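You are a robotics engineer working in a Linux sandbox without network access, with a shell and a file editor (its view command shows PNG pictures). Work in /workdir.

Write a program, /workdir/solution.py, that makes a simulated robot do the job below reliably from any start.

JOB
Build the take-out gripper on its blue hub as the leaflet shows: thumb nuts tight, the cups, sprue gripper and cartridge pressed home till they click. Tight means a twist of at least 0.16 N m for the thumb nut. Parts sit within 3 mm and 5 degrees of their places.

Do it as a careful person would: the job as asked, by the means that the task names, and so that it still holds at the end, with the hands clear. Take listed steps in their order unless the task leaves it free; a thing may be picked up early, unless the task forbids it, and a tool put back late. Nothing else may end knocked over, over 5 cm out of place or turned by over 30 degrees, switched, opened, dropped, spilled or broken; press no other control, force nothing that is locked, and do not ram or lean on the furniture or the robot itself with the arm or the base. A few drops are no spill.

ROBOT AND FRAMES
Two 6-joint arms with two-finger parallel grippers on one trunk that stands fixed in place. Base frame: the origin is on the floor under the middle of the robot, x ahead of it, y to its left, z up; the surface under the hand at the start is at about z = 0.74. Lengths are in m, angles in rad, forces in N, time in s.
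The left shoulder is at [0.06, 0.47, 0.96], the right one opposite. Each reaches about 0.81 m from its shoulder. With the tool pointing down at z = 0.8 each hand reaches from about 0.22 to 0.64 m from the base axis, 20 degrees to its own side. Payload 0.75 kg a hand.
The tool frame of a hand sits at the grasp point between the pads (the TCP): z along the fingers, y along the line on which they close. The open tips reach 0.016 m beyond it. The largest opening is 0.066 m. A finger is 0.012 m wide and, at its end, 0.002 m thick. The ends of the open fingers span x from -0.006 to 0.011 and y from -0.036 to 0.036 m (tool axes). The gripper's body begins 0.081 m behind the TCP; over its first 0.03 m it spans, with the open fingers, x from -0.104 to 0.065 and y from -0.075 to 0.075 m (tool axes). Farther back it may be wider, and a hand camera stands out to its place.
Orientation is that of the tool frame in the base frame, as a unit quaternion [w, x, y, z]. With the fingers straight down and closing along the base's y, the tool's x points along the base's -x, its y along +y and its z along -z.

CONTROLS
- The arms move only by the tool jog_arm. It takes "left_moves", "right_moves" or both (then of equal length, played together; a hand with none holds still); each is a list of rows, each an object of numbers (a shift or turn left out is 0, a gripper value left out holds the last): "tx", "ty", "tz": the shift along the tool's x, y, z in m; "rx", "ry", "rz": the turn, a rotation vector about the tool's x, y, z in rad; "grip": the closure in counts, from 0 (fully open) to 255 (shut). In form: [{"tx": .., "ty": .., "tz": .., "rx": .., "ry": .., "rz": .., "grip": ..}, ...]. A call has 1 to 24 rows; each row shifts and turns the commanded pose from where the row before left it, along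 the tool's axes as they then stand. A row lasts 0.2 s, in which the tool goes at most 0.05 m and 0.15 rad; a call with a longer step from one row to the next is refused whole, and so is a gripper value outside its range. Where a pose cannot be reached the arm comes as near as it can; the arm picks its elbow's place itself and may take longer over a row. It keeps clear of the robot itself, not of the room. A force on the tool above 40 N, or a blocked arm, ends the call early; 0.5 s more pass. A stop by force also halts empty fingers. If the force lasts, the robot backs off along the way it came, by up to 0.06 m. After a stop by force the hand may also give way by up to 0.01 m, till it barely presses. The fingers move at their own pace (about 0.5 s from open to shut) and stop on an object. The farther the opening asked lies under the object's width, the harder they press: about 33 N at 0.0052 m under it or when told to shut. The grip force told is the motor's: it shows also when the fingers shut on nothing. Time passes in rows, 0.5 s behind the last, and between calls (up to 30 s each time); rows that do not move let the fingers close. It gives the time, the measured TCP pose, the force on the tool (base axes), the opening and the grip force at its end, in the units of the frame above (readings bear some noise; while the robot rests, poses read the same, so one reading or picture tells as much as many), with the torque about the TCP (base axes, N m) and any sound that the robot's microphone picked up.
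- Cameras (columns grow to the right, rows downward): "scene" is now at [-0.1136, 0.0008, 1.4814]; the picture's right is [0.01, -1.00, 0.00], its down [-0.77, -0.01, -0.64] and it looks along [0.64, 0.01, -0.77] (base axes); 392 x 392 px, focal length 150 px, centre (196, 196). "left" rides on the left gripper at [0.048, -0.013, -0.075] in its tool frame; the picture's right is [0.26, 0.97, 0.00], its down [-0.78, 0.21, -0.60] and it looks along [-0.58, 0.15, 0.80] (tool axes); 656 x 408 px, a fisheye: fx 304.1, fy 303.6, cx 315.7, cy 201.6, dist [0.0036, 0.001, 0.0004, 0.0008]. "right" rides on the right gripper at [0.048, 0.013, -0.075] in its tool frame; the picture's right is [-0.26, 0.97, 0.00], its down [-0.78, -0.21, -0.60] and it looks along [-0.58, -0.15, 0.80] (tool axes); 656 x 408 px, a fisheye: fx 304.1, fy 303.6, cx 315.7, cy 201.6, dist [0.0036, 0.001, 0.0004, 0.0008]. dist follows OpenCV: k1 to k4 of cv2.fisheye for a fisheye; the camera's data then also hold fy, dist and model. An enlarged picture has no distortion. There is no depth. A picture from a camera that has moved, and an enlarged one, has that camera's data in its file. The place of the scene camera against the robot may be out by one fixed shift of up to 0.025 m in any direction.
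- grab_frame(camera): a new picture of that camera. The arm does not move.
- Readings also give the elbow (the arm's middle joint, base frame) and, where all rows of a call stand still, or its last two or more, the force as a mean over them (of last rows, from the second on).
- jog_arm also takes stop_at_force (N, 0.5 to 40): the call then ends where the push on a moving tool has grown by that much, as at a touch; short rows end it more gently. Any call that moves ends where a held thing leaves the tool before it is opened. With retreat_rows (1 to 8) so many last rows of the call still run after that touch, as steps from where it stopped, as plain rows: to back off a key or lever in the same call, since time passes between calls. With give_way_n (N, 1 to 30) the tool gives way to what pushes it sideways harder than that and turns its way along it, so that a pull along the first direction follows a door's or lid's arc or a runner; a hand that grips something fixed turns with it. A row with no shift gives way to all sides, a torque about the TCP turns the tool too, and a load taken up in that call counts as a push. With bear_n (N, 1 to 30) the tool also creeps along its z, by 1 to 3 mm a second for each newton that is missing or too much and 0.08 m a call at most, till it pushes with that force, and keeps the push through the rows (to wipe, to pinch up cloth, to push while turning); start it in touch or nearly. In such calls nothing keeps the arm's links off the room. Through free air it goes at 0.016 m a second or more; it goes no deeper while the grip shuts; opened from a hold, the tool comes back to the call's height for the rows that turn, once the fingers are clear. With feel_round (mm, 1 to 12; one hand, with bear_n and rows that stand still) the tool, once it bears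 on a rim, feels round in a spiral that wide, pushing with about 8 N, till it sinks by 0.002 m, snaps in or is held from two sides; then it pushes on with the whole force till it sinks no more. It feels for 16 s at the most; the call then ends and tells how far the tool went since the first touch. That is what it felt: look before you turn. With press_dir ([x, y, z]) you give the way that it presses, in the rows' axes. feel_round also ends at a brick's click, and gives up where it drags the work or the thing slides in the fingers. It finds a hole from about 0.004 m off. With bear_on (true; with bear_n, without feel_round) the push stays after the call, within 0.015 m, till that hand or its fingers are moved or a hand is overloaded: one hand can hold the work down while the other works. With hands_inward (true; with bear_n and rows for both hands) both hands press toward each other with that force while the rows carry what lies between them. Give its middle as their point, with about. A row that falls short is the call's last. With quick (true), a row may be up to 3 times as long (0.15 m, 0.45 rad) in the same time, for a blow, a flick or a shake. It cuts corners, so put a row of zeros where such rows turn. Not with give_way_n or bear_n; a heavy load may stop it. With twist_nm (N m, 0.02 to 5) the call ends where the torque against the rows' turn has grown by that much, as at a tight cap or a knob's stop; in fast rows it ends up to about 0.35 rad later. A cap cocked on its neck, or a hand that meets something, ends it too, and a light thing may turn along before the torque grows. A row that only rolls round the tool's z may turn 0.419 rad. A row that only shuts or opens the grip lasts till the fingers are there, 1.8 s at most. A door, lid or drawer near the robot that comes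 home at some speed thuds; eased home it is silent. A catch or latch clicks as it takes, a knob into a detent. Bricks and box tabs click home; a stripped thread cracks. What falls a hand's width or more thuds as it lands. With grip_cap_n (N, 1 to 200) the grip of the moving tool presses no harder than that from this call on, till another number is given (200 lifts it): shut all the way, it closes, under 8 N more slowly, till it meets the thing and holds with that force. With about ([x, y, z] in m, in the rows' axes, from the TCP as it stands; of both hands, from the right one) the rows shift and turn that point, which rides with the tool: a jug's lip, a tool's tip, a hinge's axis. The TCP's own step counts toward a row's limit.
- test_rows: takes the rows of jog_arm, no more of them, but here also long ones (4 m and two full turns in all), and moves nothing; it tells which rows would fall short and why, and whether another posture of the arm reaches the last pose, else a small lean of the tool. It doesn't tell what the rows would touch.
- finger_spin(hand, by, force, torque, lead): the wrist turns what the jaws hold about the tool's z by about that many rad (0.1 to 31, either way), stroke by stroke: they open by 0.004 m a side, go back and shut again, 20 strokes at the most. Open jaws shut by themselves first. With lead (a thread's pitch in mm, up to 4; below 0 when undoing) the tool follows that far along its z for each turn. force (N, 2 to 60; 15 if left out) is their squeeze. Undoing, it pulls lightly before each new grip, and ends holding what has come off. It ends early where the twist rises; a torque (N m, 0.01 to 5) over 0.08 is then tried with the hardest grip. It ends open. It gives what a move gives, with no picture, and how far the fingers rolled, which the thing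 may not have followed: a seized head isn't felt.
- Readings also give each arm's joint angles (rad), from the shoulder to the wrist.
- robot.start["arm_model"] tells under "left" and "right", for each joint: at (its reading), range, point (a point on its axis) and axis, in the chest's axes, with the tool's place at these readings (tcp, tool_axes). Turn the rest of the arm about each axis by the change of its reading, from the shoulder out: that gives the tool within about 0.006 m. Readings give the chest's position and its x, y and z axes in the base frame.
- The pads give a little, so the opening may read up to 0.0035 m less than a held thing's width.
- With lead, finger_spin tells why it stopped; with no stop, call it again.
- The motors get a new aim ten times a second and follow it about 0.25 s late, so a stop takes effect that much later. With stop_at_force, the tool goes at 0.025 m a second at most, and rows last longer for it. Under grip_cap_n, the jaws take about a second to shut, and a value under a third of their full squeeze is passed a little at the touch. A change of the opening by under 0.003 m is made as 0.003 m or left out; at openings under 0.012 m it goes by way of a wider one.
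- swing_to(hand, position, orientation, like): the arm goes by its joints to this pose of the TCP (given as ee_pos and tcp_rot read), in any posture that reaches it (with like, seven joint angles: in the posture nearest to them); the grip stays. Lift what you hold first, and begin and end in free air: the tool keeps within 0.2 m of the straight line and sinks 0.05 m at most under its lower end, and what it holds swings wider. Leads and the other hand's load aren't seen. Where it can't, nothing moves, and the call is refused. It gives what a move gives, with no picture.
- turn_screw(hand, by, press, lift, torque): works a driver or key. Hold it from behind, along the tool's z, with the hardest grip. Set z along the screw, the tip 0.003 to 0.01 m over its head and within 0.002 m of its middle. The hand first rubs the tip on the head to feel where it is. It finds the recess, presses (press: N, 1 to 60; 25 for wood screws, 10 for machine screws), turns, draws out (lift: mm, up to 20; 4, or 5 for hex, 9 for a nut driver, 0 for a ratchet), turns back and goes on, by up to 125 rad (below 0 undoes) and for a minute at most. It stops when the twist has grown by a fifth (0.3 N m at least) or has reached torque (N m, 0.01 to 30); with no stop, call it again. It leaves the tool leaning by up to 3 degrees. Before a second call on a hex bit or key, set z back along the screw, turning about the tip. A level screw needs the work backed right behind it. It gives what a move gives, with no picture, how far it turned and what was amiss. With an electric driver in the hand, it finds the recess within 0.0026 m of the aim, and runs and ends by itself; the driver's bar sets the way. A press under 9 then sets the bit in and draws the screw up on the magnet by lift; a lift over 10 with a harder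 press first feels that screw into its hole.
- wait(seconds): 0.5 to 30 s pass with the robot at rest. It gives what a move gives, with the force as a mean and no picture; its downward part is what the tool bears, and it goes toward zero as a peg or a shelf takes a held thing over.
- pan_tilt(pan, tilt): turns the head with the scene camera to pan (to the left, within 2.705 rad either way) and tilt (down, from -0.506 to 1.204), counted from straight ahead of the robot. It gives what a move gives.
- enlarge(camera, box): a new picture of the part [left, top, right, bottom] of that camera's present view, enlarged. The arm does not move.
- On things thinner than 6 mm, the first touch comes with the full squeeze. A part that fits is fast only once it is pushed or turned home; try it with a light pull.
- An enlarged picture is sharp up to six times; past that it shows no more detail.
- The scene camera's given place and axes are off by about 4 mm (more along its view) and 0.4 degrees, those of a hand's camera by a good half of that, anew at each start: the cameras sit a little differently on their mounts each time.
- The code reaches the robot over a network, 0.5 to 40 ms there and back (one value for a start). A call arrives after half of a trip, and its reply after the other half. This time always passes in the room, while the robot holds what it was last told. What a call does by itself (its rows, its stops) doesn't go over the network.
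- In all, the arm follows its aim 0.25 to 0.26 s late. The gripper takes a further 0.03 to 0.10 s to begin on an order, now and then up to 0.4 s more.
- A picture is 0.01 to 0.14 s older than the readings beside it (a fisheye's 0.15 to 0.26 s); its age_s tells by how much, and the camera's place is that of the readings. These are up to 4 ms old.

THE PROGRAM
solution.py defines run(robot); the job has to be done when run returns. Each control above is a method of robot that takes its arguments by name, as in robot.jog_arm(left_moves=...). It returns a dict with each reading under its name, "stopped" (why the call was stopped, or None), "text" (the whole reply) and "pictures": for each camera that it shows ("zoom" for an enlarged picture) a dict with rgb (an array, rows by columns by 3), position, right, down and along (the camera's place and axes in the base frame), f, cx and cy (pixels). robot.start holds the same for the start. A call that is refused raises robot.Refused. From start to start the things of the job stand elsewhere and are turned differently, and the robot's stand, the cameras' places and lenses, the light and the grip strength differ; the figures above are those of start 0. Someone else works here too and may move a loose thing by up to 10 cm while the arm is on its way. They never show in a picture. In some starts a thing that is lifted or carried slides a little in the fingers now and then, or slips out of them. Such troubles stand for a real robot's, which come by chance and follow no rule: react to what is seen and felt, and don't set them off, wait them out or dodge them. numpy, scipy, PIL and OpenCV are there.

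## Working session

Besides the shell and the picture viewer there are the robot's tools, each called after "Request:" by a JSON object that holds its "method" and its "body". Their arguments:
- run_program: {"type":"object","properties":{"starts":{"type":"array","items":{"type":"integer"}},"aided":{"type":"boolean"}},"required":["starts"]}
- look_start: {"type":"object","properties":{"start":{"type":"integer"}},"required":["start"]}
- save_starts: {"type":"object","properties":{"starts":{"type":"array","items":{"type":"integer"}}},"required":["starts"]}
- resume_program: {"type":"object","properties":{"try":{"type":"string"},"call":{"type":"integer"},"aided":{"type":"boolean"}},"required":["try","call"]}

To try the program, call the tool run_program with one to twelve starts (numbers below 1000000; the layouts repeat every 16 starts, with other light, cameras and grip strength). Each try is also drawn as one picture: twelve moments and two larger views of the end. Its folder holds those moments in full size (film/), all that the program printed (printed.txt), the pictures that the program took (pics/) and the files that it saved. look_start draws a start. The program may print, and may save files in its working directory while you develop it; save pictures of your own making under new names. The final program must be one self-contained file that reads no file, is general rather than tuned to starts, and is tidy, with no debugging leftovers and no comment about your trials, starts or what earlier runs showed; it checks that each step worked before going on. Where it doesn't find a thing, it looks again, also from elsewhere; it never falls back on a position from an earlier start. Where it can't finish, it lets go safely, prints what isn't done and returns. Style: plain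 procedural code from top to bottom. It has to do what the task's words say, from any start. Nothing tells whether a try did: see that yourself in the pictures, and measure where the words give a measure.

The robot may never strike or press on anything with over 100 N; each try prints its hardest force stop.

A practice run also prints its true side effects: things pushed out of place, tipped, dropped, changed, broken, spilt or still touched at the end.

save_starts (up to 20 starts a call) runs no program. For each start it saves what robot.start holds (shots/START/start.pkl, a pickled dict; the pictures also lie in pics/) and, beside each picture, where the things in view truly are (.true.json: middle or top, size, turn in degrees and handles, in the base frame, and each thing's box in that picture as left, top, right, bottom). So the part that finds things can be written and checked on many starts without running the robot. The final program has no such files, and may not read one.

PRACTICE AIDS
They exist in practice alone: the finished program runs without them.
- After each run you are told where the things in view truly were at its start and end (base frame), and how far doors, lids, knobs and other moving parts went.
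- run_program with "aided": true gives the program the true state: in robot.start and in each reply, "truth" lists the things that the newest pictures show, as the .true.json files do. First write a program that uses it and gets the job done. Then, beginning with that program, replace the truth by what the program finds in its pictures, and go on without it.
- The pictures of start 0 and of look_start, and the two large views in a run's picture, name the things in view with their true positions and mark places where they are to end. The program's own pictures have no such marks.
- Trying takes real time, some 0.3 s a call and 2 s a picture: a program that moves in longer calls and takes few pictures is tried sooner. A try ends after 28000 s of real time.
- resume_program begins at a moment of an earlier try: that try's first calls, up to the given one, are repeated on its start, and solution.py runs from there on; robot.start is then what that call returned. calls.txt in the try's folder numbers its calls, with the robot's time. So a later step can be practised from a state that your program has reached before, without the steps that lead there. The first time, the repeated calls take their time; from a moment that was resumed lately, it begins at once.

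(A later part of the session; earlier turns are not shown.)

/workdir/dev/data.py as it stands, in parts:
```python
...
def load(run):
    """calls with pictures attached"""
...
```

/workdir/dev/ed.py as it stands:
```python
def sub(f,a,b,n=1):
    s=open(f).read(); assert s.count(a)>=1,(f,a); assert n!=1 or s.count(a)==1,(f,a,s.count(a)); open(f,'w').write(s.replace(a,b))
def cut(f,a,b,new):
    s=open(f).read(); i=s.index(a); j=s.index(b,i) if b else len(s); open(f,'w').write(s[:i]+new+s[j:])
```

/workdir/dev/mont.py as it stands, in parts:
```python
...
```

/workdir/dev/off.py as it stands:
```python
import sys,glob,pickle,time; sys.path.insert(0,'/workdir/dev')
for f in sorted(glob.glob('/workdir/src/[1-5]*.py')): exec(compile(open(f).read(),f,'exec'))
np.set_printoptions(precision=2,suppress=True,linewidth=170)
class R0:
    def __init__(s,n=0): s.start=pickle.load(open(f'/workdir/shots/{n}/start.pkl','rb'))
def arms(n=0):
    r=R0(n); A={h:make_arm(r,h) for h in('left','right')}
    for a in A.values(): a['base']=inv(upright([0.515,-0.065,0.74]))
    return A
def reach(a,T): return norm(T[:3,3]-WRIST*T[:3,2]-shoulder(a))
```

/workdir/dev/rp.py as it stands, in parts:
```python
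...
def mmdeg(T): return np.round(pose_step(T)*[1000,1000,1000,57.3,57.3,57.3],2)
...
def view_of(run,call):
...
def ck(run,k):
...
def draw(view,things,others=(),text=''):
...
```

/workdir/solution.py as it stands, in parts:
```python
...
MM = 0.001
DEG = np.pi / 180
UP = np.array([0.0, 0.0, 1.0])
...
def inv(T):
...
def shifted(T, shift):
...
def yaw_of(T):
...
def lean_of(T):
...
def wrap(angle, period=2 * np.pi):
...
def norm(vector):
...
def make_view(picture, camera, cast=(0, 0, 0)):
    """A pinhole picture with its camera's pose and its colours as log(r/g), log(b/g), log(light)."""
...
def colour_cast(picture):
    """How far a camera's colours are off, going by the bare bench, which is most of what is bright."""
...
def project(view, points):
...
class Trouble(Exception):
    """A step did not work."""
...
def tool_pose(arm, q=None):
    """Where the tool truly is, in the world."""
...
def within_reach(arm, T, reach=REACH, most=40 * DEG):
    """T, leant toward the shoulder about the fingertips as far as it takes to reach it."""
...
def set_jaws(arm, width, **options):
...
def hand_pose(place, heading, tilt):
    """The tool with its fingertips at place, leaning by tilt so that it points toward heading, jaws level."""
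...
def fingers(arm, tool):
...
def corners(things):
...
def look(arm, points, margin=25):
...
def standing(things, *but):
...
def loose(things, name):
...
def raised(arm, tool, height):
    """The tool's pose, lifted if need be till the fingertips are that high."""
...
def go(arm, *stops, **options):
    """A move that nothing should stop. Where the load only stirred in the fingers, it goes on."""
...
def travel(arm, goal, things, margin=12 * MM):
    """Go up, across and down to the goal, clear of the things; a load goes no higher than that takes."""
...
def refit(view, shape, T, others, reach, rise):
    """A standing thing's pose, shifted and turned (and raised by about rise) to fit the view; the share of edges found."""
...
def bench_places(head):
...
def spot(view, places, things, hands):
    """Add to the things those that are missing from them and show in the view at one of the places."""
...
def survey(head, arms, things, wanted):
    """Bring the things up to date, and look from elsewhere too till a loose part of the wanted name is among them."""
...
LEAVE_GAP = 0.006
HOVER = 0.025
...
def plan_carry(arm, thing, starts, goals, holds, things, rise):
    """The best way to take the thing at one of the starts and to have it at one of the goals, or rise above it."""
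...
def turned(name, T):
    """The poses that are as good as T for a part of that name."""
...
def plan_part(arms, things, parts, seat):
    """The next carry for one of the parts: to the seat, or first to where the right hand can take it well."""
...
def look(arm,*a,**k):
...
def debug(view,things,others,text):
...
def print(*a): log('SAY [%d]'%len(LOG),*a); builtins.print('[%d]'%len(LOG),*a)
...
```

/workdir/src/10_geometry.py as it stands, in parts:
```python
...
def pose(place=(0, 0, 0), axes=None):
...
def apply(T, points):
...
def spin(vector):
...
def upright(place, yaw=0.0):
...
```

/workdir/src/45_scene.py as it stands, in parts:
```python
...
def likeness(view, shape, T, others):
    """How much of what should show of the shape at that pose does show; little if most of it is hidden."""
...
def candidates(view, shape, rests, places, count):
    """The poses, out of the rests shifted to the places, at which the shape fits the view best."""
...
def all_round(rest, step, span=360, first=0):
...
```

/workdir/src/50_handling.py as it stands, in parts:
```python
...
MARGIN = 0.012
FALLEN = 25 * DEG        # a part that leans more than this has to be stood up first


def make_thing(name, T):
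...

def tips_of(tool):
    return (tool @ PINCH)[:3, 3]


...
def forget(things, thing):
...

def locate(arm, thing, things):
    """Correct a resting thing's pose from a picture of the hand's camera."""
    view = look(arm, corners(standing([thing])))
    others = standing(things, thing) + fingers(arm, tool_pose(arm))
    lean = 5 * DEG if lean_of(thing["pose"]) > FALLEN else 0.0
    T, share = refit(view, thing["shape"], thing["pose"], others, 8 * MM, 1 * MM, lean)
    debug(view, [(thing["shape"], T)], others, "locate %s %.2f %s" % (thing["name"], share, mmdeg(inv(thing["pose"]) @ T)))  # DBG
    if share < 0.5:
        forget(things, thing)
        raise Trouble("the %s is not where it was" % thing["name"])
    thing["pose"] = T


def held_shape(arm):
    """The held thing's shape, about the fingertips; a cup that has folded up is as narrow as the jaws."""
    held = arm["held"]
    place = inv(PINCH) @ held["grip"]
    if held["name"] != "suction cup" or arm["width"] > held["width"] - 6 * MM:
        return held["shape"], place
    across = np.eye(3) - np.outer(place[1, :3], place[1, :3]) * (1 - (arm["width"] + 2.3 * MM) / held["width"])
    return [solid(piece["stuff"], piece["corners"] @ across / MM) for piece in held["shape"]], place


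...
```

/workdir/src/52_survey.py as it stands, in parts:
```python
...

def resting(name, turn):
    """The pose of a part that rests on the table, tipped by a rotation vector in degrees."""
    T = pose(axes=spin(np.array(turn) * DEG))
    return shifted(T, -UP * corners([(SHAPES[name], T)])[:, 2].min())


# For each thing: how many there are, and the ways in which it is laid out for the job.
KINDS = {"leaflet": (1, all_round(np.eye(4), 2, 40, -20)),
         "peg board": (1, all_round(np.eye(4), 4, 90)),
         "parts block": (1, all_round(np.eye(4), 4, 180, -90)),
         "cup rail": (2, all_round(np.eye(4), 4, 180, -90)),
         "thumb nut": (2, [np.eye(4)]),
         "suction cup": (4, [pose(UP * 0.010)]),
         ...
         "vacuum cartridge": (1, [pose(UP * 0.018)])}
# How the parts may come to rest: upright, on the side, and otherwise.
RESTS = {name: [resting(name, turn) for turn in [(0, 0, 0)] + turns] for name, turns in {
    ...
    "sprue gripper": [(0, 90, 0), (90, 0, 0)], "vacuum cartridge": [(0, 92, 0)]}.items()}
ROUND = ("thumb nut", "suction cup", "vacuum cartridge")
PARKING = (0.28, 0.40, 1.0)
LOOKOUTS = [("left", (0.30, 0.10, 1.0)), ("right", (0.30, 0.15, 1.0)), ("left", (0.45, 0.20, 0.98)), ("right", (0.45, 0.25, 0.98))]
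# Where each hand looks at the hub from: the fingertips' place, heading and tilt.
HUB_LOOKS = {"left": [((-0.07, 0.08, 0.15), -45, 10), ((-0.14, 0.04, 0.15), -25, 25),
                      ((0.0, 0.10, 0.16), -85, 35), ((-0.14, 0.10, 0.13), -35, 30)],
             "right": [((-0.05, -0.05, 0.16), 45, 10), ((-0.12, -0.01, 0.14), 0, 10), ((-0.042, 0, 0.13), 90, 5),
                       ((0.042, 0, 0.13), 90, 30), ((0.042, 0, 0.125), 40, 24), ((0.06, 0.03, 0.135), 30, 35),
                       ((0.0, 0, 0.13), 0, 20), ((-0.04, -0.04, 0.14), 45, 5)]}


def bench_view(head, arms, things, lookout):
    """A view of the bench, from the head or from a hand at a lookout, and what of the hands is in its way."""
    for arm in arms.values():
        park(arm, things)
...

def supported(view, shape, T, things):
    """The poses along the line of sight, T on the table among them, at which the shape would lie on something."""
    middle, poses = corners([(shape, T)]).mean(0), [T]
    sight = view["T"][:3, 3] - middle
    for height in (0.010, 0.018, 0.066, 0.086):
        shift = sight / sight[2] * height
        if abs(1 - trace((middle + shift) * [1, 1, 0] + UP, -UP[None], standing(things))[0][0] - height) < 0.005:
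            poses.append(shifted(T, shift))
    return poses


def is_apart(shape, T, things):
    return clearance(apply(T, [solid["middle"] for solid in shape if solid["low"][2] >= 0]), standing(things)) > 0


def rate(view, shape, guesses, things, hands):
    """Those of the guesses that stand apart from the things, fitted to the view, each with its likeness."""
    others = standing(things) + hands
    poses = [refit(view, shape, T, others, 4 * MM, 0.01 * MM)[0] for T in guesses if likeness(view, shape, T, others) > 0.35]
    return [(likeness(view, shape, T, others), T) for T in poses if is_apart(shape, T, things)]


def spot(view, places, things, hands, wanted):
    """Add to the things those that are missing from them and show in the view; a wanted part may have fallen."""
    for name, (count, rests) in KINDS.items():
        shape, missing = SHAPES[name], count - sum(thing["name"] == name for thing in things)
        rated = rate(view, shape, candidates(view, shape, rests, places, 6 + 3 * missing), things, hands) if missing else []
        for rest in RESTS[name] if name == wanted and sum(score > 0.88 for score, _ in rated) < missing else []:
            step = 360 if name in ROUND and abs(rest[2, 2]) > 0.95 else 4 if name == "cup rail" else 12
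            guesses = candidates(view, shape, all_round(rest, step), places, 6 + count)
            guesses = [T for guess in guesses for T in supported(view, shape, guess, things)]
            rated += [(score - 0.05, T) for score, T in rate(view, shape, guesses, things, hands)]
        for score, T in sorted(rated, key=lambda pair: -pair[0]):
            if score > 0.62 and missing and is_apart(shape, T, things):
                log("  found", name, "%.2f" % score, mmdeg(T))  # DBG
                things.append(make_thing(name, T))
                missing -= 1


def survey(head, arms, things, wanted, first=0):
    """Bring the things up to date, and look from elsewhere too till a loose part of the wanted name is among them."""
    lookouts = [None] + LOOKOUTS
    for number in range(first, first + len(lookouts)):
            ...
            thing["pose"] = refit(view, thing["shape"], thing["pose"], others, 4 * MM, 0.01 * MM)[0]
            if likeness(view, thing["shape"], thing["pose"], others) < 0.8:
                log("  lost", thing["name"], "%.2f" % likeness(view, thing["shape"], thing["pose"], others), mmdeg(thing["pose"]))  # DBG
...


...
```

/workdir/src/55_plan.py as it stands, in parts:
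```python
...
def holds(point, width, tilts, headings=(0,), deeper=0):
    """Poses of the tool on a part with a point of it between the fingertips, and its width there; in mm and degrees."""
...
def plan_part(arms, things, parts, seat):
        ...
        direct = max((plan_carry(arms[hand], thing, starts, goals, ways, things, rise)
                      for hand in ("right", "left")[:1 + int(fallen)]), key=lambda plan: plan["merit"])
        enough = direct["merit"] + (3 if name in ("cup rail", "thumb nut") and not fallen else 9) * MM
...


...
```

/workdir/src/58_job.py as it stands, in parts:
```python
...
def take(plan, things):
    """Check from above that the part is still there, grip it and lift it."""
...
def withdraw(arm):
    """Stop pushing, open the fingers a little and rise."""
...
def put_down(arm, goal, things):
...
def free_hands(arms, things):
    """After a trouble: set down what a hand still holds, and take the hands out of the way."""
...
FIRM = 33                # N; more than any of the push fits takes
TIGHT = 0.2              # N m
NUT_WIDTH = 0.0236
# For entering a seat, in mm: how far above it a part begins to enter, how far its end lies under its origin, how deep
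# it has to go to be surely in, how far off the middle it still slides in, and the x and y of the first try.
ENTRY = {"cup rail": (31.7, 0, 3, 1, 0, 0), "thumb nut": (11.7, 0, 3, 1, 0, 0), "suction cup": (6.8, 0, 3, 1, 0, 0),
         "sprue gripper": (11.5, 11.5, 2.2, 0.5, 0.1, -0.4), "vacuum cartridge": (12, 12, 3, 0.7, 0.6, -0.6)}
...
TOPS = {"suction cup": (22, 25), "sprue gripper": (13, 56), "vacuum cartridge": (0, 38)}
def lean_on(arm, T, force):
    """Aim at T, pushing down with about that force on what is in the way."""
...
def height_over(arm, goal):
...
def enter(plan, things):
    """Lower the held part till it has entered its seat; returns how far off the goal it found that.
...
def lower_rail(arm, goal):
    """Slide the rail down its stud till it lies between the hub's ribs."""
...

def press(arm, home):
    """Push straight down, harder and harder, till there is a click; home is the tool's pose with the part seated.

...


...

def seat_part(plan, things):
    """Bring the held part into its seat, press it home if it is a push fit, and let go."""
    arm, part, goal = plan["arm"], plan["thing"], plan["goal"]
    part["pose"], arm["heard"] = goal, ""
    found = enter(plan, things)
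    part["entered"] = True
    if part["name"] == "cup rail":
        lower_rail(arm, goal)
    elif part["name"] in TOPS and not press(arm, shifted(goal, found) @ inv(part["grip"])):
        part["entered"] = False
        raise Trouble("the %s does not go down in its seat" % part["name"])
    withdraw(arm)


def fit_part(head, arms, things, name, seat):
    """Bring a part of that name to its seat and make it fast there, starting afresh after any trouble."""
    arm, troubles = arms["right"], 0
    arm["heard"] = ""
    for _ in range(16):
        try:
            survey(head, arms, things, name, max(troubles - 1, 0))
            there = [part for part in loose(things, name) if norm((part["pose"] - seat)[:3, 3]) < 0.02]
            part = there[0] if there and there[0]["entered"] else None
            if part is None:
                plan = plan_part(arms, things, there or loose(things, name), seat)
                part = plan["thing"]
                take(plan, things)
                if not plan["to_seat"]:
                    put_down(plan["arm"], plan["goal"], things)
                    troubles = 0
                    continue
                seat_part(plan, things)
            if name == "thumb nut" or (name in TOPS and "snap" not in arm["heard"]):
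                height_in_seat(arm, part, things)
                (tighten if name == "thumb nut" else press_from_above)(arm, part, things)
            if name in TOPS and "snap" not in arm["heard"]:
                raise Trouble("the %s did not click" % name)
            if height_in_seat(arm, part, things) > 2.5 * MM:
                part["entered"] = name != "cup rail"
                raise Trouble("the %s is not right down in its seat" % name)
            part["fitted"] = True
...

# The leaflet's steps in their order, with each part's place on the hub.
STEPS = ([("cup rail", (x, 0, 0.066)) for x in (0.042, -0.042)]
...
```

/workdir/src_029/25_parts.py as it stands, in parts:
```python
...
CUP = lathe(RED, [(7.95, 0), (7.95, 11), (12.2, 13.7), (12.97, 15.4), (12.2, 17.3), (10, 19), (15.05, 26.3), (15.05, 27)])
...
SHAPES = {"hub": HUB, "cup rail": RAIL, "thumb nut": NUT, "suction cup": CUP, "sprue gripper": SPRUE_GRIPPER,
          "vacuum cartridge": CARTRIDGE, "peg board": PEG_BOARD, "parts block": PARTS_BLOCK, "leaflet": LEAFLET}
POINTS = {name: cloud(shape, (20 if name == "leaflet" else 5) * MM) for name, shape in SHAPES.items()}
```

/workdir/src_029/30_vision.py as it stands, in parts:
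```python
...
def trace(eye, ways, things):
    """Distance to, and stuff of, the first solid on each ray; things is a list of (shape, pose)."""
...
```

```bash
cd /workdir && python3 - <<'E'
exec(open('/workdir/dev/ed.py').read())
f='src/58_job.py'
cut(f,'def press(','def arc','''def press(arm, home, forces):
    """Push straight down, harder and harder, till there is a click; home is the tool's pose with the part seated."""
    for force in forces:
        if "snap" in arm["heard"] or arm["force"][2] > FIRM or tool_pose(arm)[2, 3] < home[2, 3] - 4 * MM:
            break
        lean_on(arm, home, force)
        log("     press", force, (tool_pose(arm) - home)[:3, 3] * 1000, arm["force"], arm["width"])  # DBG


def press_from_above(arm, part, things):
    """Press a part that stands in its seat home with the fingertips."""
    width, height = TOPS[part["name"]]
    seats = turned(part["name"], part["pose"])
    plan = plan_carry(arm, part, seats, seats, holds((0, 0, height + 2), width - LEAVE_GAP / MM, STEEP), things)
    if plan["merit"] < POOR:
        raise Trouble("there is no way to press the %s" % part["name"])
    home = shifted(plan["goal"] @ plan["hold"], UP * -3 * MM)
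    set_jaws(arm, width * MM)
    travel(arm, within_reach(arm, shifted(home, UP * HOVER)), things)
    go(arm, shifted(home, UP * 0.015), home, speed=0.015, free=False)
    press(arm, home, range(8, 61, 4))
    go(arm, within_reach(arm, shifted(home, UP * HOVER)), speed=0.05)
    if "snap" not in arm["heard"]:
        raise Trouble("the %s did not click" % part["name"])


def height_in_seat(arm, part, things):
    """How far over its seat the hand's camera, from one side or another, sees the part."""
    seat = part["pose"]
    for heading in np.array([30, 0, 60]) * DEG:
        travel(arm, raised(arm, hand_pose([*seat[:2, 3], 0.17], heading, 20 * DEG), things), things)
        view = look(arm, corners([(part["shape"], seat)]))
        others, fits = standing(things, part) + fingers(arm, tool_pose(arm)), []
        for rise in (0, 0.006, 0.012, 0.018):
            fits.append(refit(view, part["shape"], shifted(seat, UP * rise), others, 5 * MM, 3 * MM))
        T, share = max(fits, key=lambda found: found[1])
        debug(view, [(part["shape"], T)], others, "seat %s %.2f %s" % (part["name"], share, mmdeg(inv(seat) @ T)))  # DBG
        if share > 0.5 and norm((T - seat)[:2, 3]) < 3 * MM and abs(wrap(yaw_of(T) - yaw_of(seat))) < 4 * DEG:
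            return T[2, 3] - seat[2, 3]
    forget(things, part)
    raise Trouble("the %s does not show in its seat" % part["name"])


''')
cut(f,'def seat_part','# The leaflet','''def seat_part(plan, things):
    """Bring the held part into its seat, press it home if it is a push fit, and let go."""
    arm, part, goal = plan["arm"], plan["thing"], plan["goal"]
    part["pose"], arm["heard"] = goal, ""
    home = shifted(goal, enter(plan, things)) @ inv(part["grip"])
    if part["name"] in TOPS:
        press(arm, home, range(8, 21, 4))
        if "snap" not in arm["heard"] and height_over(arm, goal) > 3.2 * MM:
            raise Trouble("the %s does not go down in its seat" % part["name"])
    part["entered"] = True
    if part["name"] in TOPS:
        press(arm, home, range(24, 61, 4))
    elif part["name"] == "cup rail":
        lower_rail(arm, goal)
    withdraw(arm)


def make_fast(arms, part, seat, things):
    """See that the part stands in its seat, tighten or press it if that is still to do, and see that it is home."""
    arm, name = arms["right"], part["name"]
    part["pose"], part["entered"] = min(turned(name, seat), key=lambda T: norm(T - part["pose"])), True
    height = height_in_seat(arm, part, things)
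    if height > (HOME if name == "cup rail" else (ENTRY[name][0] - ENTRY[name][2]) * MM):
        part["pose"] = shifted(part["pose"], UP * height)
        take(plan_part(arms, things, [part], seat), things)
        raise Trouble("the %s was stuck over its seat" % name)
    if name == "thumb nut" or (name in TOPS and "snap" not in arm["heard"]):
        (press_from_above if name in TOPS else tighten)(arm, part, things)
        height = height_in_seat(arm, part, things)
    if height > HOME:
        raise Trouble("the %s is not right down in its seat" % name)
    part["fitted"] = True


def fit_part(head, arms, things, name, seat):
    """Bring a part of that name to its seat and make it fast there, starting afresh after any trouble."""
    arms["right"]["heard"], troubles = "", 0
    for _ in range(16):
        try:
            survey(head, arms, things, name, max(troubles - 1, 0))
            for part in loose(things, name):
                if norm((part["pose"] - seat)[:2, 3]) < 4 * MM and lean_of(part["pose"]) < FALLEN:
                    return make_fast(arms, part, seat, things)
            plan = plan_part(arms, things, loose(things, name), seat)
            take(plan, things)
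            if plan["to_seat"]:
                seat_part(plan, things)
                return make_fast(arms, plan["thing"], seat, things)
            put_down(plan["arm"], plan["goal"], things)
            troubles = 0
        except (Trouble, head["robot"].Refused) as trouble:
            print("Trying again: %s." % trouble)
            troubles += 1
            free_hands(arms, things)
    raise Trouble("the %s could not be fitted" % name)


''')
sub(f,'''NUT_WIDTH = 0.0236
''','''HOME = 2.5 * MM          # a part that shows no higher than this over its place is down in it
NUT_WIDTH = 0.0236
''')
E
dev/mk.sh && python3 -m pyflakes solution.py 2>&1 | head; cat > dev/t49.py <<'E'
# replay surveys with fallen parts
exec(open('/workdir/dev/rp.py').read())
def log(*a): print(*a)
ims=[]
for run,k,name in (('029_start10',7,'suction cup'),('029_start11',1,'cup rail'),('029_start14',8,'sprue gripper'),('026_start6',7,'suction cup'),('026_start7',7,'suction cup'),('026_start10',9,'vacuum cartridge'),('026_start11',9,'vacuum cartridge'),('026_start14',9,'vacuum cartridge'),('027_start8',4,'suction cup')):
    fs=sorted(glob.glob(f'runs/{run}/v*.pkl')); 
    if not fs: print(run,'no views'); continue
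    V=[pickle.load(open(f,'rb')) for f in fs[-8:]]; v=[x for x in V if x['f']>800][-1]
    p=dict(rgb=v['rgb'],f=v['f'],cx=v['centre'][0],cy=v['centre'][1]); view=make_view(p,v['T'],colour_cast(p))
    head,A,things=ck(run,k); things=[dict(t,entered=t['fitted']) for t in things if t['fitted'] or t['name']!=name]
    t0=time.time(); print(run); n=len(things); spot(view,bench_places(head),things,[],name); print('  %.1fs'%(time.time()-t0))
    for t in things[n:]:
        im=draw(view,[(t['shape'],t['pose'])],standing(things,t)); c=project(view,corners(standing([t])).mean(0)).astype(int)
        ims.append(cv2.resize(np.pad(im,((70,70),(70,70),(0,0)))[c[1]:c[1]+140,c[0]:c[0]+140],(280,280),interpolation=cv2.INTER_CUBIC))
ims+=[ims[0]*0]*(-len(ims)%4)
Image.fromarray(np.vstack([np.hstack(ims[i:i+4]) for i in range(0,len(ims),4)])).save('/tmp/a.png')
E
python3 dev/t49.py
```

```text
python3.13: No module named pyflakes
029_start10
  found suction cup 0.95 [   1.22   77.78    8.86 -109.9     1.82  140.67]
  3.5s
029_start11
  found cup rail 0.62 [ 120.34   76.89    9.97 -101.64   40.85  101.64]
  14.3s
029_start14
  found sprue gripper 0.78 [-122.04 -149.06    9.35  -85.28   57.33   85.28]
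  6.5s
026_start6
  found suction cup 0.92 [  40.98 -225.1     8.86  -26.16   72.78   33.48]
  3.3s
026_start7
  found suction cup 0.86 [ 134.32 -221.37    8.86   61.37   57.27  -78.55]
  2.8s
026_start10
  found vacuum cartridge 0.85 [202.61  24.28   9.41  99.8   46.04 -96.38]
  2.4s
026_start11
  found vacuum cartridge 0.95 [-170.44 -218.13   27.41   33.07   87.61  -31.94]
  2.6s
026_start14
  found vacuum cartridge 0.95 [-100.17 -212.99   27.41   38.75   85.94  -37.42]
  2.5s
027_start8
  found suction cup 1.00 [ -28.47 -226.62   10.      0.      0.      0.  ]
  found suction cup 1.00 [  33.2  -292.98   10.      0.      0.      0.  ]
  found suction cup 1.00 [ -30.83 -290.48   10.      0.      0.     -0.  ]
  found suction cup 0.91 [  87.26 -214.52   10.      0.      0.      0.  ]
  found vacuum cartridge 0.97 [-111.22 -168.21   18.      0.      0.      0.  ]
  0.8s
```

View /tmp/a.png

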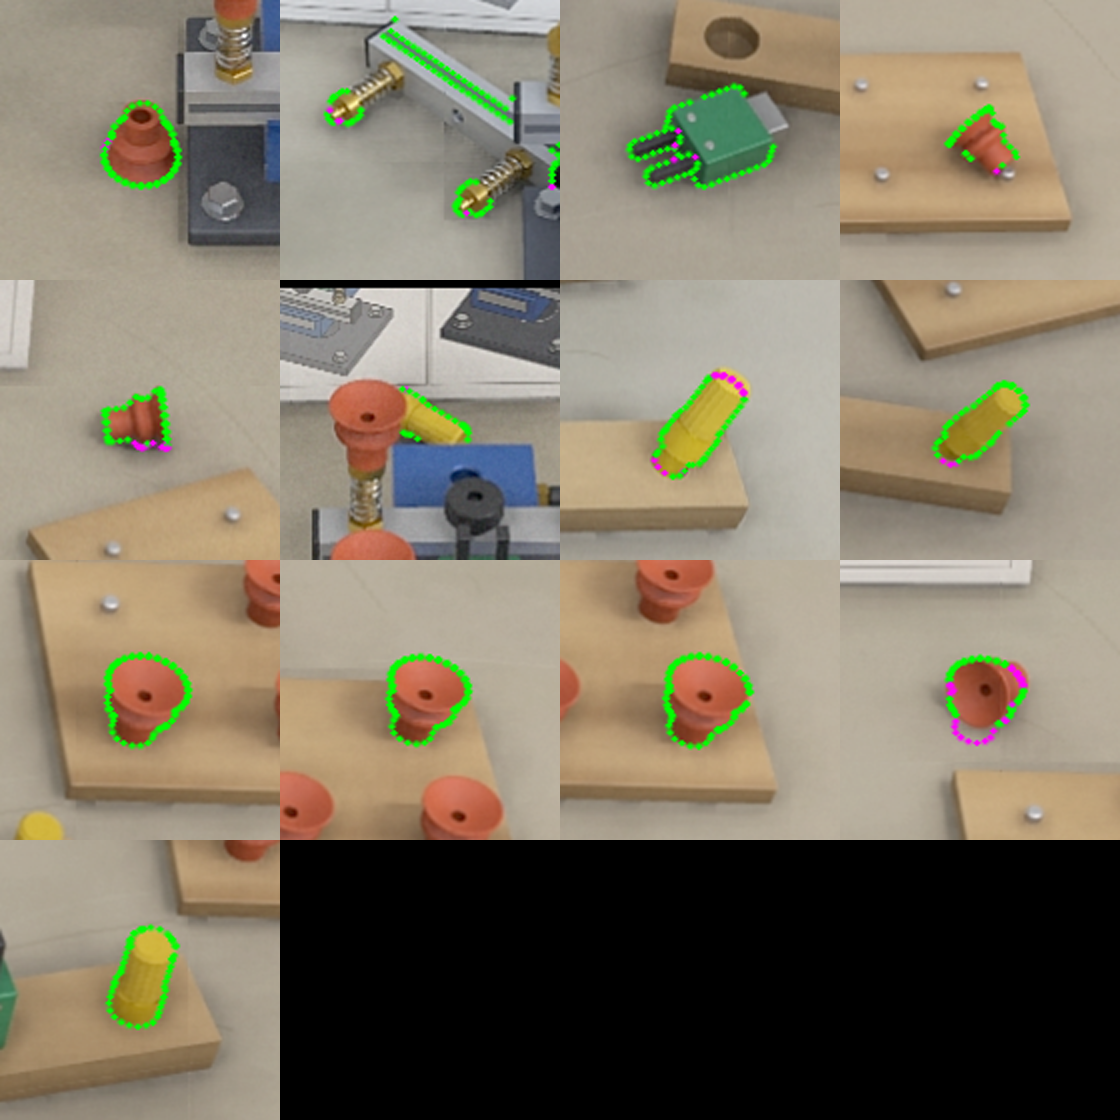

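```bash
cd /workdir && ls runs/027_start8/d08[3-9]* runs/029_start10/d12[01]* runs/029_start11/d04[0-9]* | tr '\n' ' '; grep -n "CHECKPOINT 4" -A45 runs/027_start8/dbg.txt | cut -c1-160 | grep -v -e sunk -e steer -e free
```

```text
runs/027_start8/d0830_locate.jpg runs/027_start8/d0850_survey.jpg runs/027_start8/d0855_locate.jpg runs/027_start8/d0866_survey.jpg runs/027_start8/d0871_locate.jpg runs/027_start8/d0882_survey.jpg runs/027_start8/d0887_locate.jpg runs/027_start8/d0898_survey.jpg runs/029_start10/d1201_seat.jpg runs/029_start10/d1213_survey.jpg runs/029_start10/d1219_locate.jpg runs/029_start11/d0400_survey.jpg runs/029_start11/d0411_survey.jpg runs/029_start11/d0415_survey.jpg runs/029_start11/d0421_survey.jpg runs/029_start11/d0427_survey.jpg runs/029_start11/d0433_survey.jpg runs/029_start11/d0444_survey.jpg runs/029_start11/d0448_survey.jpg runs/029_start11/d0454_survey.jpg runs/029_start11/d0460_survey.jpg runs/029_start11/d0466_survey.jpg runs/029_start11/d0477_survey.jpg runs/029_start11/d0481_survey.jpg runs/029_start11/d0487_survey.jpg runs/029_start11/d0493_survey.jpg runs/029_start11/d0499_survey.jpg 329:CHECKPOINT 4 811 None real 1149 cpu 93
330-  [822] survey 13
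331-plan suction cup [(np.float64(8.1), True), (np.float64(8.0), True), (np.float64(7.9), True), (np.float64(8.0), True)] right m5.1 c6.9 y0 t30 h-20>40 start [
332-  [827] locate suction cup 0.94 [-0.51  0.04 -0.12  0.    0.    0.  ]
333-  [830] locate suction cup 0.93 [-0.04 -0.06  0.    0.    0.    0.  ]
334-closed 0.024 4.8 [ 0.63 -0.24 -0.17] [0.2  0.27 2.43]
335-   [835] jog_arm stopped: stopped in row 4 (right hand): the held thing left the tool; the commanded pose is now the measured one
336-SAY [836] Trying again: the right hand was stopped: stopped in row 4 (right hand): the held thing left the tool; the commanded pose is now the measured one.
337-  lost suction cup 0.00 [  35.14 -228.66    9.88    0.      0.      0.  ]
338-  found suction cup 0.91 [  87.23 -214.49   10.      0.      0.      0.  ]
339-  [850] survey 13
340-plan suction cup [(np.float64(8.0), True), (np.float64(7.9), True), (np.float64(8.1), True), (np.float64(8.3), True)] right m5.3 c7.2 y0 t30 h-10>40 start [
341-  [855] locate suction cup 0.26 [ 5.   -3.84 -2.41  0.    0.   -0.  ]
342-SAY [855] Trying again: the suction cup is not where it was.
343-  [866] survey 13
344-plan suction cup [(np.float64(8.0), True), (np.float64(7.9), True), (np.float64(8.1), True), (np.float64(8.3), True)] right m5.3 c7.2 y0 t30 h-10>40 start [
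345-  [871] locate suction cup 0.30 [ 6.36 -3.62 -4.18  0.    0.    0.  ]
346-SAY [871] Trying again: the suction cup is not where it was.
347-  [882] survey 13
348-plan suction cup [(np.float64(8.0), True), (np.float64(7.9), True), (np.float64(8.1), True), (np.float64(8.3), True)] right m5.3 c7.2 y0 t30 h-10>40 start [
349-  [887] locate suction cup 0.27 [ 6.12 -3.41 -3.57  0.    0.   -0.  ]
350-SAY [887] Trying again: the suction cup is not where it was.
351-  [898] survey 13
352-plan suction cup [(np.float64(8.0), True), (np.float64(7.9), True), (np.float64(8.1), True), (np.float64(8.3), True)] right m5.3 c7.2 y0 t30 h-10>40 start [
353-  [903] locate suction cup 0.28 [ 6.03 -3.45 -3.14  0.    0.   -0.  ]
354-SAY [903] Trying again: the suction cup is not where it was.
355-  [914] survey 13
356-plan suction cup [(np.float64(8.0), True), (np.float64(7.9), True), (np.float64(8.1), True), (np.float64(8.3), True)] right m5.3 c7.2 y0 t30 h-10>40 start [
357-  [919] locate suction cup 0.27 [ 6.12 -3.41 -3.09  0.    0.   -0.  ]
358-SAY [919] Trying again: the suction cup is not where it was.
359-  [930] survey 13
360-plan suction cup [(np.float64(8.0), True), (np.float64(7.9), True), (np.float64(8.1), True), (np.float64(8.3), True)] right m5.3 c7.2 y0 t30 h-10>40 start [
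361-  [935] locate suction cup 0.26 [ 5.8  -3.56 -3.24  0.    0.   -0.  ]
362-SAY [935] Trying again: the suction cup is not where it was.
363-  [946] survey 13
364-plan suction cup [(np.float64(8.0), True), (np.float64(7.9), True), (np.float64(8.1), True), (np.float64(8.3), True)] right m5.3 c7.2 y0 t30 h-10>40 start [
365-  [951] locate suction cup 0.28 [ 6.34 -3.27 -3.88  0.    0.    0.  ]
366-SAY [951] Trying again: the suction cup is not where it was.
367-  [962] survey 13
368-plan suction cup [(np.float64(8.0), True), (np.float64(7.9), True), (np.float64(8.1), True), (np.float64(8.3), True)] right m5.3 c7.2 y0 t30 h-10>40 start [
369-  [967] locate suction cup 0.26 [ 6.12 -3.39 -2.83  0.    0.   -0.  ]
370-SAY [967] Trying again: the suction cup is not where it was.
371-  [978] survey 13
372-plan suction cup [(np.float64(8.0), True), (np.float64(7.9), True), (np.float64(8.1), True), (np.float64(8.3), True)] right m5.3 c7.2 y0 t30 h-10>40 start [
373-  [983] locate suction cup 0.28 [ 5.65 -3.24 -2.2   0.    0.   -0.  ]
374-SAY [983] Trying again: the suction cup is not where it was.
```

```bash
cd /workdir && python3 - <<'E'
exec(open('/workdir/dev/ed.py').read())
f='src/52_survey.py'
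cut(f,'def resting','# For each thing: how many','')
cut(f,'# How the parts may come','PARKING =','')
cut(f,'def supported','def is_apart','''def supported(view, shape, T, things):
    """The poses along the line of sight, from T on the table on, at which the shape would lie on something."""
    middle = corners([(shape, T)]).mean(0)
    sight = view["T"][:3, 3] - middle
    shifts = [sight / sight[2] * height for height in (0, 0.010, 0.018, 0.066, 0.086)]
    return [shifted(T, shift) for shift in shifts if abs(top_under(middle + shift, things) - shift[2]) < 0.005] or [T]


''')
cut(f,'def rate','def survey','''def rate(view, shape, guesses, things, hands):
    """Those of the guesses that fit the view and stand apart from the things, each with its likeness."""
    others = standing(things) + hands
    poses = [refit(view, shape, T, others, 4 * MM, 0.01 * MM)[0] for T in guesses if likeness(view, shape, T, others) > 0.35]
    rated = [(likeness(view, shape, T, others), T) for T in poses if is_apart(shape, T, things)]
    return [(score, T) for score, T in rated if score > 0.62]


def spot(view, places, things, hands, wanted):
    """Add to the things those that are missing from them and show in the view; a wanted part may have fallen."""
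    for name, (count, rests) in KINDS.items():
        shape, missing = SHAPES[name], count - sum(thing["name"] == name for thing in things)
        rated = rate(view, shape, candidates(view, shape, rests, places, 6 + 3 * missing), things, hands) if missing else []
        for rest in RESTS[name] if name == wanted and sum(score > 0.88 for score, _ in rated) < missing else []:
            guesses = candidates(view, shape, any_way_round(name, rest, 12), places, 6 + count)
            guesses = [T for guess in guesses for T in supported(view, shape, guess, things)]
            rated += [(score - 0.05, T) for score, T in rate(view, shape, guesses, things, hands)]
        for score, T in sorted(rated, key=lambda pair: -pair[0]):
            if missing and is_apart(shape, T, things):
                log("  found", name, "%.2f" % score, mmdeg(T))  # DBG
                things.append(make_thing(name, T))
                missing -= 1


''')
sub(f,'''            if likeness(view, thing["shape"], thing["pose"], others) < 0.8:''','''            if likeness(view, thing["shape"], thing["pose"], others) < (0.6 if has_fallen(thing) else 0.8):''')
f='src/25_parts.py'
s=open(f).read()
s+='''ROUND = ("thumb nut", "suction cup", "vacuum cartridge")


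def resting(name, turn):
    """The pose of a part on the table, tipped by a rotation vector in degrees."""
    T = pose(axes=spin(np.array(turn) * DEG))
    return shifted(T, -UP * apply(T, POINTS[name])[:, 2].min())


# How the parts may come to rest: upright, on the side, and otherwise.
RESTS = {name: [resting(name, turn) for turn in [(0, 0, 0)] + turns] for name, turns in {
    "cup rail": [(0, 90, 0)], "thumb nut": [(0, 90, 0), (0, 49, 0), (0, 180, 0)], "suction cup": [(0, 76, 0), (0, 180, 0)],
    "sprue gripper": [(0, 90, 0), (90, 0, 0)], "vacuum cartridge": [(0, 92, 0)]}.items()}
'''
s=s.replace('\n\ndef resting','\n\ndef resting',1)
open(f,'w').write(s)
f='src/45_scene.py'
s=open(f).read()
s+='''

def any_way_round(name, rest, step):
    """A part's rest in all its different turns on the table; a long part needs finer steps."""
    return [rest] if name in ROUND and abs(rest[2, 2]) > 0.95 else all_round(rest, step / 3 if name == "cup rail" else step)
'''
open(f,'w').write(s)
f='src/50_handling.py'
sub(f,'''FALLEN = 25 * DEG        # a part that leans more than this has to be stood up first
''','')
sub(f,'''def tips_of''','''def has_fallen(thing):
    return lean_of(thing["pose"]) > 18 * DEG


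def top_under(point, things):
    """The height of the highest thing, or the table, straight under or over the point."""
    return max(1 - trace(point * [1, 1, 0] + UP, -UP[None], standing(things))[0][0], 0.0)


def tips_of''')
cut(f,'def locate','def held_shape','''def other_poses(thing, things):
    """Other ways in which the part may lie or lean where it was thought to be."""
    name, middle = thing["name"], corners(standing([thing])).mean(0)
    ground = middle * [1, 1, 0] + UP * top_under(middle, [other for other in things if other is not thing])
    leaning = [resting(name, turn) for turn in ((0, 28, 0), (28, 0, 0))[:1 if name in ROUND else 2]]
    poses = [T for rest in RESTS[name] + leaning * (name != "cup rail") for T in any_way_round(name, rest, 24)]
    return [shifted(T, ground - corners([(thing["shape"], T)]).mean(0) * [1, 1, 0]) for T in poses]


def locate(arm, thing, things):
    """Correct a resting part's pose from a picture of the hand's camera."""
    view = look(arm, corners(standing([thing])))
    shape, others = thing["shape"], standing(things, thing) + fingers(arm, tool_pose(arm))
    slack = (2 * MM, 5 * DEG) if has_fallen(thing) else (1 * MM, 0.0)
    T, share = refit(view, shape, thing["pose"], others, 8 * MM, *slack)
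    if share < 0.6:
        fits = [refit(view, shape, guess, others, 12 * MM, 4 * MM, 8 * DEG) for guess in other_poses(thing, things)]
        fits = [refit(view, shape, guess, others, 0, 4 * MM, 8 * DEG) for guess, found in fits if found > 0.3]
        T, share = max([(T, share)] + [found for found in fits if found[1] > 0.65], key=lambda found: found[1])
    debug(view, [(shape, T)], others, "locate %s %.2f %s" % (thing["name"], share, mmdeg(inv(thing["pose"]) @ T)))  # DBG
    if share < 0.5:
        forget(things, thing)
        raise Trouble("the %s is not where it was" % thing["name"])
    thing["pose"] = T


''')
f='src/55_plan.py'
sub(f,'lean_of(thing["pose"]) > FALLEN','has_fallen(thing)')
sub(f,'[:1 + int(fallen)]','[:2 if fallen else 1]')
f='src/58_job.py'
sub(f,'lean_of(part["pose"]) < FALLEN','not has_fallen(part)')
E
cat > dev/t50.py <<'E'
# replay failed locates with the pose search
exec(open('/workdir/dev/rp.py').read())
ims=[]
cases=(('029_start10',7,'suction cup',1219),('029_start11',1,'cup rail',265),('026_start6',7,'suction cup',739),('026_start7',7,'suction cup',791),('026_start11',9,'vacuum cartridge',1010),('026_start14',9,'vacuum cartridge',884),('027_start8',4,'suction cup',855),('029_start5',3,'thumb nut',609))
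for run,k,name,call in cases[int(sys.argv[1])::2]:
    f=[f for f in sorted(glob.glob(f'runs/{run}/v*.pkl')) if int(f[-8:-4])<call][-1]; v=pickle.load(open(f,'rb'))
    p=dict(rgb=v['rgb'],f=v['f'],cx=v['centre'][0],cy=v['centre'][1]); view=make_view(p,v['T'],colour_cast(p))
    head,A,things=ck(run,k); things=[dict(t,entered=t['fitted']) for t in things if t['fitted'] or t['name']!=name]
    n=len(things); spot(view,bench_places(head),things,[],name if len(sys.argv)>2 else '')
    v=view_of(run,call); axis=v['T'][:3,2]
    if len(things)==n: print(run,'nothing'); continue
    th=min([t for t in things[n:] if t['name']==name],key=lambda t:norm(np.cross(t['pose'][:3,3]-v['T'][:3,3],axis)))
    look=lambda *a: v; tool_pose=lambda a: v['tool']
    def debug(view,th,others,text): print(run,text); ims.append(cv2.resize(draw(view,th,others,run),(400,400)))
    t0=time.time()
    try: locate({'width':v['width']},th,things); print('   ',mmdeg(th['pose'])[:3],'lean %.0f'%(lean_of(th['pose'])/DEG),'y up %.2f'%th['pose'][2,1],'%.0fs'%(time.time()-t0))
    except Trouble as e: print('   ',e)
Image.fromarray(np.hstack(ims+[ims[0]*0]*(4-len(ims)))).save('/tmp/a%s.png'%sys.argv[1])
E
(python3 dev/t50.py 0 & python3 dev/t50.py 1; wait); python3 -c "
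from PIL import Image; import numpy as np
Image.fromarray(np.vstack([np.array(Image.open('/tmp/a%d.png'%i)) for i in (0,1)])).save('/tmp/a.png')"
```

```text
029_start11 nothing
026_start7 locate suction cup 0.00 [0. 0. 0. 0. 0. 0.]
    the suction cup is not where it was
026_start14 locate vacuum cartridge 0.97 [ 2.74 13.17  5.39 19.89 -9.07 24.96]
    [ -97.86 -214.79   23.39] lean 22 y up 0.29 4s
029_start5 locate thumb nut 0.00 [0. 0. 0. 0. 0. 0.]
    the thumb nut is not where it was
029_start10 locate suction cup 0.00 [0. 0. 0. 0. 0. 0.]
    the suction cup is not where it was
026_start6 locate suction cup 0.91 [  1.79 -13.57   7.01 -32.38  63.04  23.13]
    [  32.98 -221.51   17.01] lean 70 y up -0.23 9s
026_start11 locate vacuum cartridge 1.00 [  3.12   0.5    6.04   9.13  28.1  -71.57]
    [-169.75 -218.     24.04] lean 28 y up -0.15 2s
027_start8 locate suction cup 0.26 [ 5.01 -3.84 -2.43  0.    0.   -0.  ]
    the suction cup is not where it was
```

View /tmp/a.png

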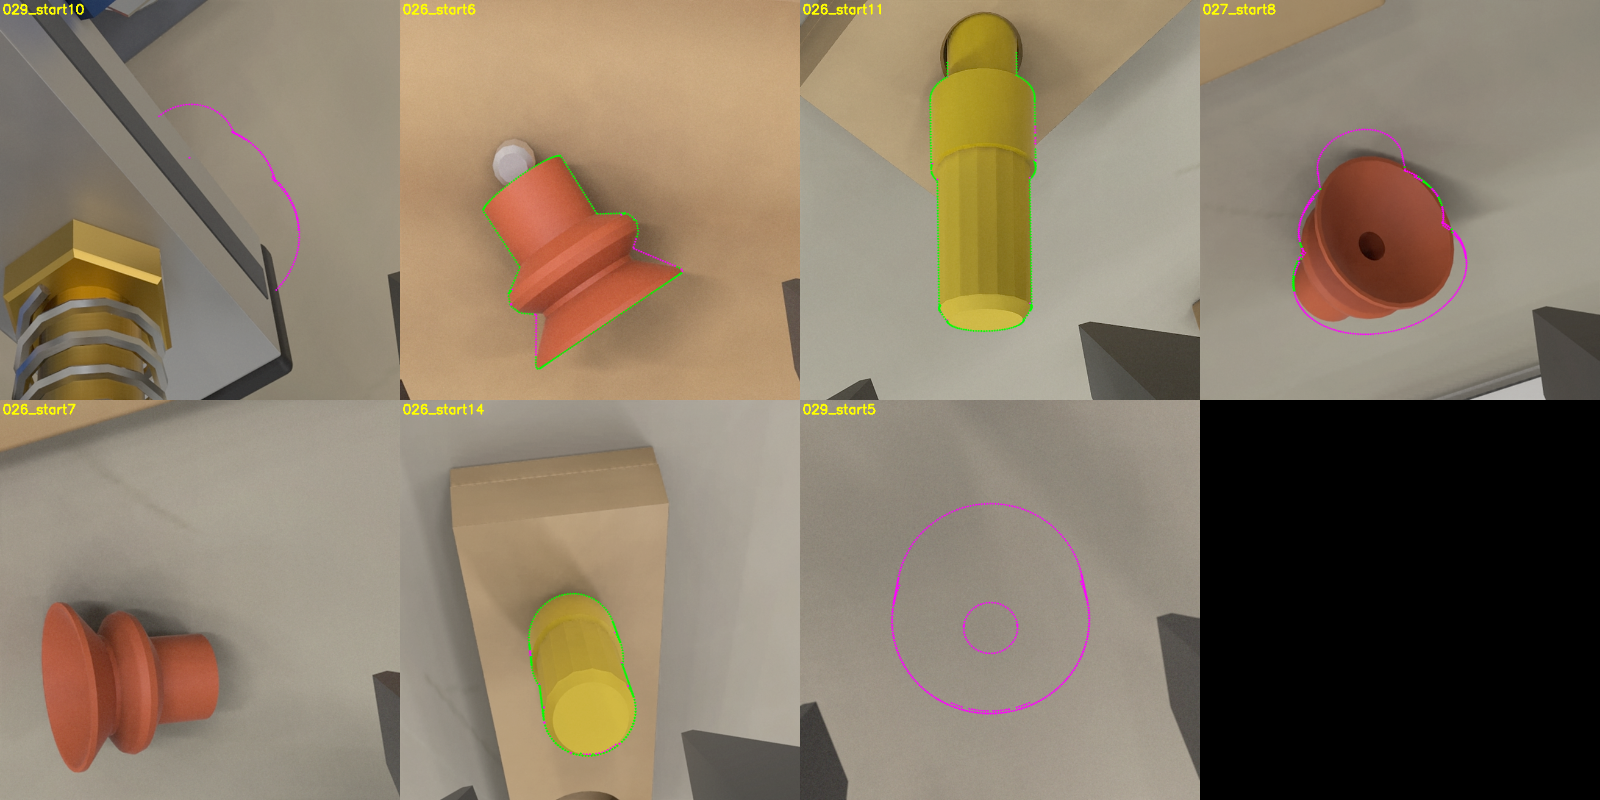

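```bash
cd /workdir && cat > dev/t51.py <<'E'
exec(open('/workdir/dev/rp.py').read())
run,k,name,call=('027_start8',4,'suction cup',855)
head,A,things=ck(run,k); v=view_of(run,call)
th=make_thing(name,upright([0.0872,-0.2145,0.010])); things=[t for t in things if t['name']!=name]
others=standing(things)+fingers({'width':v['width']},v['tool'])
print(corners(standing([th])).mean(0), top_under(corners(standing([th])).mean(0),things))
for g in other_poses(th,things):
    T,s=refit(v,CUP,g,others,12*MM,4*MM,8*DEG); T2,s2=refit(v,CUP,T,others,0,4*MM,8*DEG);T3,s3=refit(v,CUP,T2,others,0,4*MM,8*DEG)
    print('%.0f %.0f'%(lean_of(g)/DEG,np.arctan2(g[1,2],g[0,2])/DEG),'%.2f %.2f %.2f'%(s,s2,s3),(corners([(CUP,T3)]).mean(0))*1000,'%.0f %.0f'%(lean_of(T3)/DEG,np.arctan2(T3[1,2],T3[0,2])/DEG))
E
python3 dev/t51.py; python3 dev/t50.py 1 1
```

```text
[ 0.09 -0.21  0.03] 0.0
0 0 0.29 0.29 0.28 [  94.23 -218.41   22.76] 6 -167
76 0 0.43 0.44 0.44 [  89.24 -218.98   23.43] 80 -12
76 24 0.27 0.29 0.30 [  83.86 -220.22   26.11] 88 1
76 48 0.29 0.29 0.31 [ 100.71 -221.53   14.83] 114 31
76 72 0.09 0.14 0.13 [  97.97 -215.55   14.26] 84 64
76 96 0.30 0.25 0.23 [ 105.28 -221.59   10.15] 49 120
76 120 0.23 0.97 0.97 [ 109.07 -225.34   12.31] 73 131
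76 144 0.18 0.17 0.17 [  87.05 -214.55   30.55] 75 138
76 168 0.38 0.52 0.53 [ 113.94 -220.5     8.23] 62 -167
76 -168 0.40 0.55 0.54 [ 114.   -220.52    8.19] 62 -167
76 -144 0.31 0.52 0.55 [ 113.44 -220.5     8.19] 60 -166
76 -120 0.46 0.54 0.54 [ 113.93 -220.5     8.22] 62 -167
76 -96 0.11 0.21 0.34 [ 112.28 -216.48    9.82] 69 -142
76 -72 0.25 0.33 0.33 [  85.3  -214.24   32.02] 101 -56
76 -48 0.41 0.43 0.42 [  97.42 -217.62   17.42] 106 -23
76 -24 0.41 0.44 0.43 [  89.24 -218.99   23.44] 80 -12
180 0 0.41 0.42 0.42 [ 104.92 -219.22   16.29] 140 -36
28 0 0.30 0.30 0.30 [  94.2  -218.75   21.84] 18 4
28 24 0.30 0.30 0.30 [  94.41 -218.84   21.64] 18 5
28 48 0.22 0.22 0.21 [  99.57 -220.28   15.5 ] 11 31
28 72 0.27 0.33 0.35 [  96.32 -225.85   16.51] 34 118
28 96 0.37 0.38 0.38 [  94.15 -219.45   22.29] 34 178
28 120 0.31 0.44 0.44 [  97.77 -220.27   17.93] 25 174
28 144 0.52 0.58 0.58 [ 110.83 -222.18    4.93] 21 173
28 168 0.38 0.38 0.38 [  94.15 -219.45   22.29] 34 178
28 -168 0.39 0.39 0.39 [  94.15 -219.4    22.34] 34 178
28 -144 0.37 0.42 0.38 [  94.2  -219.4    22.28] 34 178
28 -120 0.33 0.35 0.35 [  84.8  -214.88   32.83] 44 -124
28 -96 0.24 0.36 0.34 [  85.96 -215.02   31.72] 43 -129
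28 -72 0.19 0.18 0.21 [  89.43 -215.75   26.68] 34 -93
28 -48 0.28 0.26 0.27 [  96.24 -218.55   19.78] 14 -51
28 -24 0.27 0.26 0.26 [  93.8  -218.3    22.77] 19 -18
029_start11 nothing
026_start7 locate suction cup 0.00 [0. 0. 0. 0. 0. 0.]
    the suction cup is not where it was
026_start14 locate vacuum cartridge 0.97 [ 2.74 13.17  5.39 19.89 -9.07 24.96]
    [ -97.86 -214.79   23.39] lean 22 y up 0.29 3s
029_start5 locate thumb nut 0.00 [0. 0. 0. 0. 0. 0.]
    the thumb nut is not where it was
```

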